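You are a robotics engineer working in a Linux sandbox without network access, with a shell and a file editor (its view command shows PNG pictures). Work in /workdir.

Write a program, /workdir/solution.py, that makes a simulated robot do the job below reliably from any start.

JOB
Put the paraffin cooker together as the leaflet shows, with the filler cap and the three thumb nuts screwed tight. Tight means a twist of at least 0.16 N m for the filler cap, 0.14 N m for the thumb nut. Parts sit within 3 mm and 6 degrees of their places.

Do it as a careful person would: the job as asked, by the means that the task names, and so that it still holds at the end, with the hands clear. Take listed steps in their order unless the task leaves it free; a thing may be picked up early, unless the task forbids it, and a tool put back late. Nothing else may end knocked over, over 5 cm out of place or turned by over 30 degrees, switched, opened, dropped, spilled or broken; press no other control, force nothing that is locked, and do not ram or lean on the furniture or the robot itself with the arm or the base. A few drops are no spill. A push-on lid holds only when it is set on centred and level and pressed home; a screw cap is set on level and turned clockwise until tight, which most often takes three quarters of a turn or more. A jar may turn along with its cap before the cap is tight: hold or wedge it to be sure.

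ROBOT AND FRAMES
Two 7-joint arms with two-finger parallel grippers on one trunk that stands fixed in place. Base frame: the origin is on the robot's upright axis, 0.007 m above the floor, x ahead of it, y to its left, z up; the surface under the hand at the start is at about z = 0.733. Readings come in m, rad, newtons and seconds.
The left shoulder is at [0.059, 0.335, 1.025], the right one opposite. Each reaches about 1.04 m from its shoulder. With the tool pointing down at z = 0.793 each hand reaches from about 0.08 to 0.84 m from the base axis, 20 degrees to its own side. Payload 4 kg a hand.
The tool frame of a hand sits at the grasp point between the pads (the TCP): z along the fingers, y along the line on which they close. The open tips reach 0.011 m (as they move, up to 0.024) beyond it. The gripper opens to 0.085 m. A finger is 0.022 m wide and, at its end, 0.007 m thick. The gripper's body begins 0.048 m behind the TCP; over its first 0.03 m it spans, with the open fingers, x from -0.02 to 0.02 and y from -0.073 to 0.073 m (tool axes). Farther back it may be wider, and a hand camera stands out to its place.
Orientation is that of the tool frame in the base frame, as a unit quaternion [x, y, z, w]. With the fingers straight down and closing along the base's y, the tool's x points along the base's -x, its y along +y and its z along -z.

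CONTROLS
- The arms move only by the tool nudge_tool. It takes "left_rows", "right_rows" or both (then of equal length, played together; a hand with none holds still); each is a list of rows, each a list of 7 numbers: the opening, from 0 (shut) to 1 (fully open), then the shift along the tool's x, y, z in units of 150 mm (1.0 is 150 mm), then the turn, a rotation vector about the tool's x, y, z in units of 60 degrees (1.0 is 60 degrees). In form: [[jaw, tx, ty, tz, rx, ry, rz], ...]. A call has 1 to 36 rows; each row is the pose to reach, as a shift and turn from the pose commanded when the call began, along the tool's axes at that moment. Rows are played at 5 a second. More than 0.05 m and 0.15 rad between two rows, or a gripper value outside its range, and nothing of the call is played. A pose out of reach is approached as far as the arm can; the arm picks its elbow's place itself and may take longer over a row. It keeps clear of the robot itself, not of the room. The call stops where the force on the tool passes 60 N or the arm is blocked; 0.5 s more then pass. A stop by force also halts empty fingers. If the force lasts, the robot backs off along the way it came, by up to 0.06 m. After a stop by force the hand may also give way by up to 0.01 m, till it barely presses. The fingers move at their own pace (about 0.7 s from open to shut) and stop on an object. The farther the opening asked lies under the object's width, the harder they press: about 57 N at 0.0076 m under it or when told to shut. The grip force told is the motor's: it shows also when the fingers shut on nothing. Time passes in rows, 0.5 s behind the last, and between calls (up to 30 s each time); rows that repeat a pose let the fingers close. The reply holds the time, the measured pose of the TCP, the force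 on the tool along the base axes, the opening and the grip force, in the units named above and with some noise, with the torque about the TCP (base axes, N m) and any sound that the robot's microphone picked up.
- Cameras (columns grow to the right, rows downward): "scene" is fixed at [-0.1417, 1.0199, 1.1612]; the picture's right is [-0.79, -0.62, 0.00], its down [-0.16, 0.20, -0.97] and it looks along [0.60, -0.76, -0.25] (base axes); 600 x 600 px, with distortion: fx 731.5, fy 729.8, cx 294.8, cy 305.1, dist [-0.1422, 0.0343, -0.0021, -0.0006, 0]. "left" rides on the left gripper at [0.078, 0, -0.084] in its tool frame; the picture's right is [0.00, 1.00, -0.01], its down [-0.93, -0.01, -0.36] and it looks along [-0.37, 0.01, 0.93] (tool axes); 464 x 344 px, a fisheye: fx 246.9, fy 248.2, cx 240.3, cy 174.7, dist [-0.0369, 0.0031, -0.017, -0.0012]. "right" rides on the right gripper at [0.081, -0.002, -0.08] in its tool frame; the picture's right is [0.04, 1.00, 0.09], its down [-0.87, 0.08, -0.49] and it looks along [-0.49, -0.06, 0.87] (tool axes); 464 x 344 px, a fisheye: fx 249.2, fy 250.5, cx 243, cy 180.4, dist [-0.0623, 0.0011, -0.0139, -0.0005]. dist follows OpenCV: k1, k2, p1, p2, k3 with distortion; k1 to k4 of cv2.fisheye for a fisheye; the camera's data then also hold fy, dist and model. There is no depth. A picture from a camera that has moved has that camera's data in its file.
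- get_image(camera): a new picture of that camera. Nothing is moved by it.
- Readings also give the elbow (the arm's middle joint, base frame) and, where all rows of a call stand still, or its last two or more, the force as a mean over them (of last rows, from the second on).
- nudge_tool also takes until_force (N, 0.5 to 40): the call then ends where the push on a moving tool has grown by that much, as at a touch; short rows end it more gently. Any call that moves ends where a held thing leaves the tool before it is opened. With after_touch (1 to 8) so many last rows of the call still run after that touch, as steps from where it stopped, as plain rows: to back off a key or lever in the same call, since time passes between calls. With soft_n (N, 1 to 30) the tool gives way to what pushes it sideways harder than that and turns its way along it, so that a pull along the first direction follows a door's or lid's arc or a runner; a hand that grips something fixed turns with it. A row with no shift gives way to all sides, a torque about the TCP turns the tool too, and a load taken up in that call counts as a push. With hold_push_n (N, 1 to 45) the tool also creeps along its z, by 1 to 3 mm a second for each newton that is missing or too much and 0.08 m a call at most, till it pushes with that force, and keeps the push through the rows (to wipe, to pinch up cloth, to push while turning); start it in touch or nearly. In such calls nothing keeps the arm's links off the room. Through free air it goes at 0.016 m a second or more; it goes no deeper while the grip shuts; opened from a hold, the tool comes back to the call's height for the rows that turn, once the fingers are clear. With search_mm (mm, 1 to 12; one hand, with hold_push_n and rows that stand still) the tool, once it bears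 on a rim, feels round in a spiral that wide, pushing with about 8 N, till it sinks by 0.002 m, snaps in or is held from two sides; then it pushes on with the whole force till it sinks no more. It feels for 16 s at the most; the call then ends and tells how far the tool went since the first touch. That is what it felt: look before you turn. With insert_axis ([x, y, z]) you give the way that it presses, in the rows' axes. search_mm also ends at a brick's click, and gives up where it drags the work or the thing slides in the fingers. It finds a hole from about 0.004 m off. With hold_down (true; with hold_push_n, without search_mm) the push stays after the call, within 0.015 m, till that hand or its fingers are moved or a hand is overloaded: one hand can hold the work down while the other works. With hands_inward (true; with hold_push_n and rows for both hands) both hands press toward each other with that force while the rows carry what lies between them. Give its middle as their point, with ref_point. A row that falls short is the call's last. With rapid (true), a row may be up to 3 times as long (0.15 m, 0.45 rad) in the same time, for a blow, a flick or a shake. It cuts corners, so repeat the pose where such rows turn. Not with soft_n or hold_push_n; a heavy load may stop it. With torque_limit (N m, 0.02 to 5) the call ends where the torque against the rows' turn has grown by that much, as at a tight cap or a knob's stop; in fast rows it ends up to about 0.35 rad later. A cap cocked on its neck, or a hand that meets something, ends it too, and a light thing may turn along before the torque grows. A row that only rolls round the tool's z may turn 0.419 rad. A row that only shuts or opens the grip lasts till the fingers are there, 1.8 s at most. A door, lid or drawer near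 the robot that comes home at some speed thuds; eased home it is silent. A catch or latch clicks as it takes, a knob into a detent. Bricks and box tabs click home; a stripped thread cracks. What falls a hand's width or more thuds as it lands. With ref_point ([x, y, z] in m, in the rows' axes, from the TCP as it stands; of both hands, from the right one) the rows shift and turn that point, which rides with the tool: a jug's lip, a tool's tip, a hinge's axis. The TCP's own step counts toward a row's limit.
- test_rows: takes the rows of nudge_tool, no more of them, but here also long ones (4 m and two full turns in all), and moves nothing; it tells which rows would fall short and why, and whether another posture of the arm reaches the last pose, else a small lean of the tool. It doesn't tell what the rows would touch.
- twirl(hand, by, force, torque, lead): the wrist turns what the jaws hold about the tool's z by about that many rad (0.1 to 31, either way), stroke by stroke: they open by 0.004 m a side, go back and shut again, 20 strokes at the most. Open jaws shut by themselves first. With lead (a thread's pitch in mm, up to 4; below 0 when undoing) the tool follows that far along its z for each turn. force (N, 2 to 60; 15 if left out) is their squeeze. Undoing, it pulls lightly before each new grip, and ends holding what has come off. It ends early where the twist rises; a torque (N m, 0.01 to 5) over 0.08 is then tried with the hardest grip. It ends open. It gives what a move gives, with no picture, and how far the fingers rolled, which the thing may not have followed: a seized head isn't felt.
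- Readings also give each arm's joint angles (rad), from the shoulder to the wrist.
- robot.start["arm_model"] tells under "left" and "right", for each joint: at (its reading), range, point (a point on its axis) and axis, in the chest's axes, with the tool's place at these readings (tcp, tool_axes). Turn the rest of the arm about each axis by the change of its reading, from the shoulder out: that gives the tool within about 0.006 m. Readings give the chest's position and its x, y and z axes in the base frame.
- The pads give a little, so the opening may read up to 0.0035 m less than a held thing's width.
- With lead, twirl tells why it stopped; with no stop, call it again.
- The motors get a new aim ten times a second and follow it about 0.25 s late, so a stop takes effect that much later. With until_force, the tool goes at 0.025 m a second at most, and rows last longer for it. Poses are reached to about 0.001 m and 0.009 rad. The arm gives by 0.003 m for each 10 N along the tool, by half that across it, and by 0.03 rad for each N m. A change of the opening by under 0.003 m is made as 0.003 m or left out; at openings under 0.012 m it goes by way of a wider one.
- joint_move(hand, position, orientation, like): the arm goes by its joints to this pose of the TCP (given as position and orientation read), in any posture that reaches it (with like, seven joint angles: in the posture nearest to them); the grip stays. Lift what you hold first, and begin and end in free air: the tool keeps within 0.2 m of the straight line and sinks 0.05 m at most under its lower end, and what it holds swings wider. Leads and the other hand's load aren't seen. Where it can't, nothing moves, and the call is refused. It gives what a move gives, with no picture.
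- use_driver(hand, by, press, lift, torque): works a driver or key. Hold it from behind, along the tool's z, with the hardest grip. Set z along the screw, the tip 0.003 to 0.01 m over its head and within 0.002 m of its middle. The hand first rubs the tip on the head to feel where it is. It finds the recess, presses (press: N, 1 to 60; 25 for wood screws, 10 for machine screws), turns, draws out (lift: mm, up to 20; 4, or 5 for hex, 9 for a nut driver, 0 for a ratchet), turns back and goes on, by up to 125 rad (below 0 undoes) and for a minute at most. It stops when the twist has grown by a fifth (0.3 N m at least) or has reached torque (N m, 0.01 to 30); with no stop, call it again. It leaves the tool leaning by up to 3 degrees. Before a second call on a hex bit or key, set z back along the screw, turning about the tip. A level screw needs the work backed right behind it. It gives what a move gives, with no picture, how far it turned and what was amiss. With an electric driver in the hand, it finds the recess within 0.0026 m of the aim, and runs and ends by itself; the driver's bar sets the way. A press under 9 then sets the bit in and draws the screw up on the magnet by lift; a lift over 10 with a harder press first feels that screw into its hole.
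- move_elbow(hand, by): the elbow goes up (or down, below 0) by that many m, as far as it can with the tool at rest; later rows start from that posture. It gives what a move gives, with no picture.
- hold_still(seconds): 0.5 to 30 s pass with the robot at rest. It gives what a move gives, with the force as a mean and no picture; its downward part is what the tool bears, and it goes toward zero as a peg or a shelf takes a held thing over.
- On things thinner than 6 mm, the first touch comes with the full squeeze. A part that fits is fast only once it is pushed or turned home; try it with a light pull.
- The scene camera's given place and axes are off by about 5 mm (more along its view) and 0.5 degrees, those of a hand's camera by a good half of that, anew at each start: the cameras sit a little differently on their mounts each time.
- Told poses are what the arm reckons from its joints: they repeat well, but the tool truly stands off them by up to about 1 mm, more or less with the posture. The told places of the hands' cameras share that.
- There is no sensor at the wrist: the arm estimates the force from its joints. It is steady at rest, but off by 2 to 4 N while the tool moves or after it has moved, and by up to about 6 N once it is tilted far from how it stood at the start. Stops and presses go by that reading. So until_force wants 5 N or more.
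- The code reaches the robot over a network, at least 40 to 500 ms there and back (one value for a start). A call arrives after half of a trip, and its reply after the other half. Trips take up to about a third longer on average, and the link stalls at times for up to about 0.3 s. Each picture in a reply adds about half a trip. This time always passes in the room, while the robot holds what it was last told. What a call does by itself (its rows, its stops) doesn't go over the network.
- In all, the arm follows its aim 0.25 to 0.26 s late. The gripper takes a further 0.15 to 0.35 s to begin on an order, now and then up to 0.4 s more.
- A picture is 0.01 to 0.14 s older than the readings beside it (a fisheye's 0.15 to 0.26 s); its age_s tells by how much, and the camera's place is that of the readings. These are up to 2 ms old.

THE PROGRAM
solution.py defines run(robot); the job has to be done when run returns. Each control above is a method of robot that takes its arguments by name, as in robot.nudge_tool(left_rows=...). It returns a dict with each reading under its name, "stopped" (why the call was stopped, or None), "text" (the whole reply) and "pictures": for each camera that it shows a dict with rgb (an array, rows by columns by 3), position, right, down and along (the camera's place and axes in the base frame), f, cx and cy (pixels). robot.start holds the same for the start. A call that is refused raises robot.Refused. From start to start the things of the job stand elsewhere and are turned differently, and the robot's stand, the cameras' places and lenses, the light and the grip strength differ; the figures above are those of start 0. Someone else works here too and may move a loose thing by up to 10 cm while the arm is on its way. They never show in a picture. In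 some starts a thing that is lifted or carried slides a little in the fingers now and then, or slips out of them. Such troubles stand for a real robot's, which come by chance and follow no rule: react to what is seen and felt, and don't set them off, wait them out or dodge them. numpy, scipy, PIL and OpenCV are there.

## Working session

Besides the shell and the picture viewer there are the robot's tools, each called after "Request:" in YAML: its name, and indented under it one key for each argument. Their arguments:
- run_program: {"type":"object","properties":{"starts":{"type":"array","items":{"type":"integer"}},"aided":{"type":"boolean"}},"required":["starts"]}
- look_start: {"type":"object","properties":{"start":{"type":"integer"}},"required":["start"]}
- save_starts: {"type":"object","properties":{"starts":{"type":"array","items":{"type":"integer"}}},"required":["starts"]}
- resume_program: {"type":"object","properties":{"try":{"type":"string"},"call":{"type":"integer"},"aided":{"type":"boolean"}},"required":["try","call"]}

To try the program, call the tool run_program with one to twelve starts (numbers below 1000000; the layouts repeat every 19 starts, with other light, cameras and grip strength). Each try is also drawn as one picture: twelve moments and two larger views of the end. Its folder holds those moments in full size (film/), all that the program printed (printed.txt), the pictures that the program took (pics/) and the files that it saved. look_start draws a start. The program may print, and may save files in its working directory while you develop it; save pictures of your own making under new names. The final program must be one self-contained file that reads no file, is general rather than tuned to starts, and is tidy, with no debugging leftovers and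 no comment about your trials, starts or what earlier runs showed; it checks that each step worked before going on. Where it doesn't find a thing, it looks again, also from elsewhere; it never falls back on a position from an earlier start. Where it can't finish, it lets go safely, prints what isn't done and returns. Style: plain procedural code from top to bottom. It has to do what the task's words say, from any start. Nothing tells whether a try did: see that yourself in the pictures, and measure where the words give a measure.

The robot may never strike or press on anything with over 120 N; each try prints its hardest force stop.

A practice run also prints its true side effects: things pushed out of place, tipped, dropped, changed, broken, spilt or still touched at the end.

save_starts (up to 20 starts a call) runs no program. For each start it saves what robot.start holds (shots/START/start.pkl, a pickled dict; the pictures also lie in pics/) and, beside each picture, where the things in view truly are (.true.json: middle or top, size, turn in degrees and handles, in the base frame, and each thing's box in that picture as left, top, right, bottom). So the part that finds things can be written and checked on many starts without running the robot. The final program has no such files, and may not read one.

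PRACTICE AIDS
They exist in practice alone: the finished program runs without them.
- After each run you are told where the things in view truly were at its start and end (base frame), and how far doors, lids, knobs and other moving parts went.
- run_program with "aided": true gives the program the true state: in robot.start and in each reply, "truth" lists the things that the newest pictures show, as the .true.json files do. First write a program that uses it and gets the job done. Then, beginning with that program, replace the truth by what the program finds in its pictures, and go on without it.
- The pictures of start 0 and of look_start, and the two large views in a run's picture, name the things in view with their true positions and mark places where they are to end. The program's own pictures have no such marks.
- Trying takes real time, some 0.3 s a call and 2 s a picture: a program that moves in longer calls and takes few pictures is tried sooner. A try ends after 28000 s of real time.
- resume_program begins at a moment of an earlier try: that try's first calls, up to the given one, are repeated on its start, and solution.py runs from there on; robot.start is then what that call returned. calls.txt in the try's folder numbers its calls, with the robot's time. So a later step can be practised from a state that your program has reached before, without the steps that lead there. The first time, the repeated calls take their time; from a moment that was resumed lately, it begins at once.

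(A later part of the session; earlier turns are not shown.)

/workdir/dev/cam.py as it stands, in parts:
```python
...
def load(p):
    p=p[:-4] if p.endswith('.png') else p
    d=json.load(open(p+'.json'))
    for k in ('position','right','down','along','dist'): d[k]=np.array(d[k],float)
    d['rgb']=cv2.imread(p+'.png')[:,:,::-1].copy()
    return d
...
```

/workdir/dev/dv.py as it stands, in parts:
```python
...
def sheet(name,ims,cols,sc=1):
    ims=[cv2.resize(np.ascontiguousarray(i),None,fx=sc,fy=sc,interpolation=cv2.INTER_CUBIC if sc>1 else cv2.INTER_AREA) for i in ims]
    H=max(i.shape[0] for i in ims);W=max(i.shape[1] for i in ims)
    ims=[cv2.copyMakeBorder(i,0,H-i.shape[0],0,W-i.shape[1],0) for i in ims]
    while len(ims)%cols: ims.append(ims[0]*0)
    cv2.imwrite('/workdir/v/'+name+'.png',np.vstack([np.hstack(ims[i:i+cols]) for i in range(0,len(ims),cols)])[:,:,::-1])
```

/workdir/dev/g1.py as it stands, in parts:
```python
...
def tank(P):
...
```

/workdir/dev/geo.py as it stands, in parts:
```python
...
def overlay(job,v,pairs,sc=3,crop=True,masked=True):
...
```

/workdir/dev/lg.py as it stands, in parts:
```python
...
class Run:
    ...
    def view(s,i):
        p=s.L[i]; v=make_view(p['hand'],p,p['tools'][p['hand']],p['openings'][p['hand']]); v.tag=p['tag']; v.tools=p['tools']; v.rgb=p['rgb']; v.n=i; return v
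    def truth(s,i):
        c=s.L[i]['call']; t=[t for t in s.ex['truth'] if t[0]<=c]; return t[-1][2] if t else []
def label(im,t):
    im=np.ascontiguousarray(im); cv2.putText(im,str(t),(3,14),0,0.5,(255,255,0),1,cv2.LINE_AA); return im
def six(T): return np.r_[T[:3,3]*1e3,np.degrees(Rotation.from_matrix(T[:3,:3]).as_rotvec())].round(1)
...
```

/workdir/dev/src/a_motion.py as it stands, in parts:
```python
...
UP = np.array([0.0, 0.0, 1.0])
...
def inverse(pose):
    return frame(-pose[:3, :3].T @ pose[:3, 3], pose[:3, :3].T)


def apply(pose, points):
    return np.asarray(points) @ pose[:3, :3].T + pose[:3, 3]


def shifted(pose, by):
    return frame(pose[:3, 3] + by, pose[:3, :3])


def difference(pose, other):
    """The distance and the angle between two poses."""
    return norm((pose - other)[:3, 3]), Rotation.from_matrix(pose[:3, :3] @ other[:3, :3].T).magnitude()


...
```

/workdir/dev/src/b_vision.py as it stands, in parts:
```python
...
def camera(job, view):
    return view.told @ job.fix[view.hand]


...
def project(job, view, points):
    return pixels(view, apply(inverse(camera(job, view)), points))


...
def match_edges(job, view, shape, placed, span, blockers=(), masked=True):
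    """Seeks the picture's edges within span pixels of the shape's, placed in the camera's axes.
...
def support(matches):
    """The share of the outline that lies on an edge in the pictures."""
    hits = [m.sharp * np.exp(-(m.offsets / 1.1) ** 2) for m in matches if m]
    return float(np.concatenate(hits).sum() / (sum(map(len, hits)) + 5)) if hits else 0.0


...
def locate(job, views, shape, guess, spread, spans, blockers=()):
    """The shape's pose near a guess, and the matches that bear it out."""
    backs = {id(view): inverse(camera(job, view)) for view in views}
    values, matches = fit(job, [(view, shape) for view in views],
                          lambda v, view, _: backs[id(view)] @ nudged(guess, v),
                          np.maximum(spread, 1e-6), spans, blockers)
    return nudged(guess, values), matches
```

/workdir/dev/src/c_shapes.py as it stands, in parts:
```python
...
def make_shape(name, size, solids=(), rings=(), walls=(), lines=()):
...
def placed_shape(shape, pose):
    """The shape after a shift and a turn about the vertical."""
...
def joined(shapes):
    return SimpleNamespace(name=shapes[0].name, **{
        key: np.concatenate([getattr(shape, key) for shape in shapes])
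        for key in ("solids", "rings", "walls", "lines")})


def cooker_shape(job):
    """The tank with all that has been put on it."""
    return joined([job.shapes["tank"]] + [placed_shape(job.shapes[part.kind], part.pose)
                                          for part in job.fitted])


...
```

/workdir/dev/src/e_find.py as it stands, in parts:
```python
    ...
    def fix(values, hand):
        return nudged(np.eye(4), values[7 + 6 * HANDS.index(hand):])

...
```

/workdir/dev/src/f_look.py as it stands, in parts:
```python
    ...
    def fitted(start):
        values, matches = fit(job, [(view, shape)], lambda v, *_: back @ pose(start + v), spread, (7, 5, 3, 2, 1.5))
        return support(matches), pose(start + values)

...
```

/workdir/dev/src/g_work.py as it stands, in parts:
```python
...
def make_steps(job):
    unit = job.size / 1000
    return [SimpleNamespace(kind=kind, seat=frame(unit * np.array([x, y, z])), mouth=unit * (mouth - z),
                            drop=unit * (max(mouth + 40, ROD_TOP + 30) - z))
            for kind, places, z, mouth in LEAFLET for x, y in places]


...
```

```bash
cd /workdir/dev; cat > s7.py <<'EOF'
from lg import *
H=pickle.load(open('held15.pkl','rb')); R=None; out={}
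sh=np.arange(-8,8.1,0.5)
for s,i,i0,kind,first,e,dt in H:
    if kind not in('wick','spacer') or e is None and kind=='wick': continue
    if dt is not None and abs(dt)>3.5: continue
    if R is None or R.run!=f'015_start{s}': R=Run(f'015_start{s}')
    job=R.job(i); v=R.view(i); h=v.hand; back=inverse(job.mount[h]@job.fix[h])
    full=job.shapes[kind]
    top=NS(**vars(full)); top.rings=full.rings[full.rings[:,3]>0.025]; top.walls=full.walls[full.walls[:,3]>0.025]
    for name,shape in(('top',top),('full',full)):
        sc=np.array([support([match_edges(job,v,shape,back@shifted(first,[d/1e3,0,0]),2.0)]) for d in sh])
        out.setdefault((kind,name),[]).append((s,i,sh[sc.argmax()],sc.max(),sc[np.abs(sh)<=2].max(),sc[np.abs(sh)>2].max()))
for k,v in out.items():
    v=np.array(v); print(k,len(v),'shift pct',np.percentile(v[:,2],[0,5,25,50,75,95,100]),'near',np.percentile(v[:,4],[0,5,50]),'far',np.percentile(v[:,5],[50,95,100]),'alarms',v[v[:,5]>v[:,4]][:,:3].tolist()[:30])
EOF
OMP_NUM_THREADS=1 python s7.py
```

```text
('wick', 'top') 186 shift pct [-3.  -0.5  0.   0.5  0.5  1.   6. ] near [0.1495 0.223  0.3436] far [0.1909 0.2983 0.374 ] alarms [[43.0, 104.0, 6.0], [50.0, 174.0, 4.5], [52.0, 105.0, -3.0], [54.0, 129.0, 4.0], [54.0, 131.0, 4.5], [54.0, 134.0, 4.5], [54.0, 138.0, -3.0]]
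('wick', 'full') 186 shift pct [-3.  -0.5  0.   0.   0.5  1.   7. ] near [0.1706 0.2345 0.3354] far [0.1864 0.29   0.3278] alarms [[43.0, 63.0, 6.5], [52.0, 105.0, -3.0], [54.0, 129.0, 4.0], [54.0, 130.0, 7.0], [54.0, 134.0, 5.5], [54.0, 138.0, -2.5], [54.0, 227.0, 4.5]]
('spacer', 'top') 56 shift pct [0.  0.  0.  0.  0.5 1.  1. ] near [0.2269 0.2665 0.5043] far [0.2226 0.2651 0.2901] alarms []
('spacer', 'full') 56 shift pct [0.  0.  0.  0.  0.5 1.  1. ] near [0.3194 0.3433 0.5591] far [0.3313 0.4696 0.4858] alarms []
```

```bash
cd /workdir/dev; cat > s8.py <<'EOF'
from lg import *
pos=[];neg=[];ims=[]
for s in (38,39,42,43,48,50,52,53,54):
    R=Run(f'015_start{s}')
    idx=[i for i,p in enumerate(R.L) if 'check_seat' in p['tag']]
    for i in idx[::2]:
        job=R.job(min(i+2,len(R.L)-1)); part=job.fitted[-1]
        if part.kind!='wick': continue
        views=[R.view(i),R.view(i+1)]
        n=len(job.fitted)-1
        for k,st in enumerate(make_steps(job)[1:7]):
            if k<n-1 or k>n: continue
            T=job.tank@st.seat
            others=[placed_shape(job.shapes[o.kind],o.pose) for o in job.fitted if difference(o.pose,st.seat)[0]>0.001]
            bl=placed_shape(joined([job.shapes['tank']]+others),job.tank).solids
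            pose,m=locate(job,views,job.shapes['wick'],T,(.0004,.0004,.0004,0,0,0),(2,1.5),bl)
            mouth=make_shape('m',job.size,rings=[(0,0,4.05,17)])
            _,m0=locate(job,views,mouth,T,(.0004,.0004,.0004,0,0,0),(2,1.5),bl)
            r=(s,i,k,support(m),support(m0),sum(len(x.points) for x in m0 if x))
            (pos if k<n else neg).append(r)
            if k<n and (r[3]<0.35 or r[4]>0.3):
                print(np.round(r,2))
                for v in views:
                    c=project(job,v,apply(T,0.025*UP)).astype(int)
                    im=overlay(job,v,[(job.shapes['wick'],inverse(camera(job,v))@pose)],sc=4,crop=False)
                    ims.append(label(im[(c[1]-30)*4:(c[1]+30)*4,(c[0]-30)*4:(c[0]+30)*4],f'{s} {v.n}'))
pos=np.array(pos);neg=np.array(neg)
for a in(pos,neg[neg[:,5]>12]): print(len(a),np.percentile(a[:,3:],[0,5,50,95,100],axis=0).T)
sheet('a',ims[:18],6)
EOF
OMP_NUM_THREADS=1 python s8.py
```

```text
[42.   65.    0.    0.22  0.15 27.  ]
[42.   73.    1.    0.22  0.16 27.  ]
[42.   81.    2.    0.13  0.11 27.  ]
[42.   91.    3.    0.19  0.2  25.  ]
[ 42.   105.     4.     0.2    0.07  25.  ]
[ 54.   103.     0.     0.11   0.12  28.  ]
[ 54.   113.     1.     0.11   0.13  30.  ]
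47 [[ 0.1052  0.1509  0.452   0.5119  0.5128]
 [ 0.0091  0.0204  0.0615  0.1532  0.2015]
 [25.     26.     28.     30.     30.    ]]
30 [[ 0.0999  0.1056  0.1723  0.2511  0.5524]
 [ 0.1752  0.2315  0.5937  0.7272  0.7563]
 [14.     14.     27.     30.     30.    ]]
```

View /workdir/v/a.png

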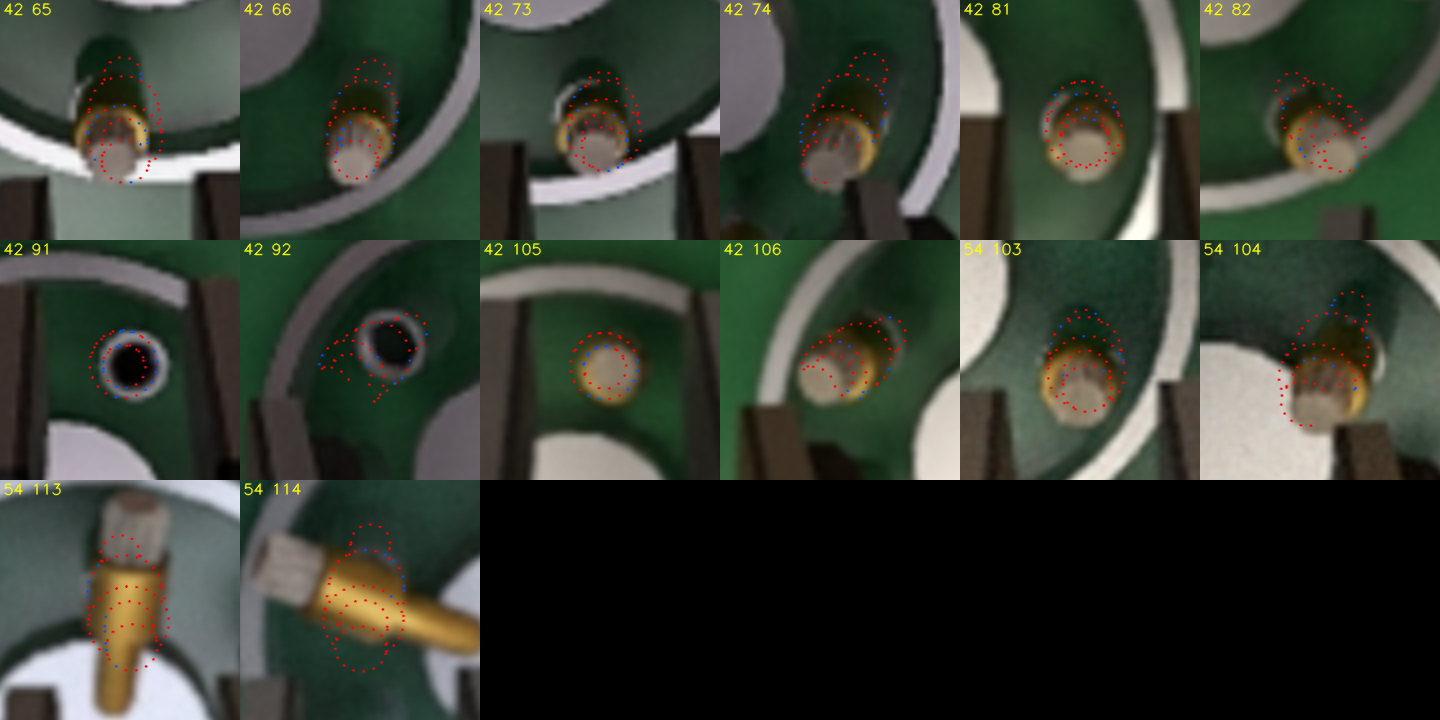

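```bash
cd /workdir/dev; grep -h "^   tank " ../runs/015_start{38,39,42,43,48,50,52,53,54}/dbg.txt | awk '!s[$0]++' | sed 's/array//g;s/  */ /g' | cut -c1-170 | awk -F'size' '!s[$2]++'; for s in 38 39 42 43 48 50 52 53 54; do echo -n "$s: "; grep see_tank ../runs/015_start$s/dbg.txt | head -30 | sed -E 's/.*\] ([0-9.]+) \[.*\] \[.*/\1/' | tr '\n' ' '; echo; done; cat > s9.py <<'EOF'
from lg import *
ims=[]
for a in sys.argv[1:]:
    r,ii=a.split(':'); R=Run(r)
    for i in map(int,ii.split(',')):
        v=R.view(i); job=R.job(i+2)
        print(i,six(job.tank),[t for t in R.truth(i) if 'tank' in t['name']])
        ims.append(label(overlay(job,v,[(cooker_shape(job),inverse(camera(job,v))@job.tank)],sc=2),f'{r[-7:]} {i}'))
sheet('a',ims,2)
EOF
OMP_NUM_THREADS=1 python s9.py 015_start42:65,66 015_start54:103,104
```

```text
 tank [643.4 47.1 733.1 -0. 0. -83.1] [643.4 47.1 733.1 0 0 -83.1] size 0.964 [([-1.4, 2.5, -3.8, -0.1, 0. , 0. ]), ([-1.2, -0.7, 2. , -0.2, -0.2, 0.3])] []
 tank [542.8 -65.8 749. -0. 0. 72.7] [542.8 -65.8 749.0 0 0 72.7] size 1.022 [([ 2.1, 0.3, 0.6, 0. , 0.3, -0.3]), ([1.2, 5.3, 1.3, 0.3, 0. , 0.1])] []
 tank [ 707.9 60.7 732.6 0. -0. -179.3] [707.9 60.7 732.6 0 0 -179.3] size 1.012 [([ 1.8, -0.3, -6.5, 0.2, 0.4, -0.3]), ([ 0.2, -0.3, 4.4, -0. , 0.1, 0.3])] []
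 tank [668.8 74. 743.9 0. 0. 176. ] [668.8 74.0 743.9 0 0 176.0] size 0.980 [([-2.1, 0.6, -3.5, -0.3, -0.3, 0.3]), ([ 0.9, 1.2, -3.5, -0.3, 0.1, -0.1])] []
 tank [432. 75.9 734.5 0. -0. -93.9] [432.0 75.9 734.5 0 0 -93.9] size 0.978 [([-0.2, -0.2, 4.9, -0. , 0.1, 0.3]), ([ 2.9, 2.2, -0.5, -0. , 0.1, 0.2])] []
 tank [ 557. 155.7 745.5 0. -0. -162.2] [557.0 155.7 745.5 0 0 -162.2] size 1.012 [([-0.5, -0.1, 3.9, -0.2, -0. , 0.2]), ([-0.4, -4.3, -0.6, -0.2, 0. , 0.1])] []
 tank [ 555.1 155.4 745.6 0. -0. -162.6] [0 -0.2 0 0 0 0.1] size 1.012 [([-0.5, -0.1, 3.9, -0.2, -0. , 0.2]), ([-0.4, -4.3, -0.6, -0.2, 0. , 0.1])] MISSING ['wick']
 tank [ 603. 157.2 746.1 -0. -0. -169.3] [603.0 157.2 746.1 0 0 -169.3] size 1.009 [([-2.1, -1.4, -0.1, 0. , 0. , 0.1]), ([-3.3, 0.1, 4.9, 0. , -0.2, 0.1])] []
 tank [611.4 -24.8 741.7 0. 0. 178.8] [611.4 -24.8 741.7 0 0 178.8] size 0.999 [([-0.2, -1.3, -1.4, -0.1, 0.2, -0.1]), ([ 2.7, -0.8, 0.6, -0. , 0.3, 0. ])] []
 tank [ 660. 17.5 742.5 -0. -0. -102.4] [660.0 17.5 742.5 0 0 -102.4] size 1.037 [([-2.3, -0.2, -0.4, -0.1, 0.1, -0.1]), ([ 4.2, 0.4, -0.9, -0.5, 0. , 0.2])] []
 tank [ 656.9 22.8 742.7 -0. -0. -108.1] [0.2 0.2 -0.1 0 0 0.2] size 1.037 [([-2.3, -0.2, -0.4, -0.1, 0.1, -0.1]), ([ 4.2, 0.4, -0.9, -0.5, 0. , 0.2])] MISSING ['wick']
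38: 0.79 0.73 0.71 0.71 0.71 0.77 0.73 0.75 0.78 0.78 0.78 0.78 0.70 0.79 0.75 0.69 0.69 0.69 0.68 0.68 
39: 0.74 0.65 0.70 0.77 0.78 0.69 0.70 0.52 0.75 0.72 0.72 0.70 0.69 0.68 0.77 0.69 0.69 0.69 0.65 0.68 0.71 0.67 0.68 0.63 0.61 0.61 0.65 0.62 0.60 0.65 
42: 0.81 0.77 0.69 0.83 0.77 0.62 0.70 0.71 0.70 0.70 0.54 0.60 0.54 0.52 0.54 0.51 0.51 0.57 0.56 0.54 0.59 0.55 0.57 0.55 0.52 0.52 0.50 0.52 0.51 0.52 
43: 0.78 0.74 0.73 0.79 0.78 0.59 0.64 0.67 0.67 0.65 0.55 0.77 0.74 0.74 0.79 0.78 0.74 0.84 0.79 0.77 0.71 0.68 0.64 0.68 0.68 0.64 0.66 0.65 0.59 0.63 
48: 0.70 0.68 0.71 0.79 0.78 0.72 0.70 0.74 0.75 0.70 0.68 0.77 0.78 0.70 0.79 0.77 0.69 0.65 0.64 0.64 0.65 0.62 0.61 0.61 0.59 0.60 0.64 0.63 0.62 0.64 
50: 0.77 0.70 0.67 0.74 0.74 0.62 0.62 0.72 0.77 0.75 0.76 0.77 0.75 0.79 0.75 0.78 0.72 0.80 0.77 0.67 0.74 0.73 0.79 0.74 0.73 0.72 0.72 0.71 0.71 0.66 
52: 0.81 0.74 0.71 0.80 0.77 0.07 0.71 0.72 0.66 0.64 0.75 0.79 0.77 0.73 0.71 0.70 0.71 0.77 0.73 0.75 0.74 0.73 0.78 0.74 0.71 0.79 0.74 0.70 0.77 0.75 
53: 0.80 0.72 0.67 0.78 0.78 0.58 0.79 0.80 0.62 0.62 0.72 0.78 0.77 0.76 0.77 0.77 0.71 0.78 0.77 0.65 0.64 0.64 0.60 0.62 0.61 0.57 0.62 0.60 0.57 0.58 
54: 0.74 0.75 0.71 0.73 0.72 0.70 0.69 0.56 0.58 0.58 0.58 0.59 0.54 0.75 0.75 0.80 0.78 0.68 0.69 0.65 0.66 0.62 0.61 0.63 0.62 0.61 0.60 0.62 0.62 0.51 
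65 [714.2  67.5 732.3  -0.    0.  127.2] [{'name': 'paraffin cooker tank', 'centre': [0.714, 0.067, 0.817], 'size': [0.214, 0.214, 0.171], 'yaw': -147.0, 'tilt': 0, 'foot_top_z': [0.732, 0.903]}]
66 [714.2  67.5 732.3  -0.    0.  127.2] [{'name': 'paraffin cooker tank', 'centre': [0.714, 0.067, 0.817], 'size': [0.214, 0.214, 0.171], 'yaw': -147.0, 'tilt': 0, 'foot_top_z': [0.732, 0.903]}]
103 [ 658.8   19.8  742.5   -0.     0.  -101.6] [{'name': 'paraffin cooker tank', 'centre': [0.659, 0.02, 0.83], 'size': [0.219, 0.219, 0.176], 'yaw': -16.0, 'tilt': 0, 'foot_top_z': [0.742, 0.918]}]
104 [ 658.8   19.8  742.5   -0.     0.  -101.6] [{'name': 'paraffin cooker tank', 'centre': [0.659, 0.02, 0.83], 'size': [0.219, 0.219, 0.176], 'yaw': -16.0, 'tilt': 0, 'foot_top_z': [0.742, 0.918]}]
```

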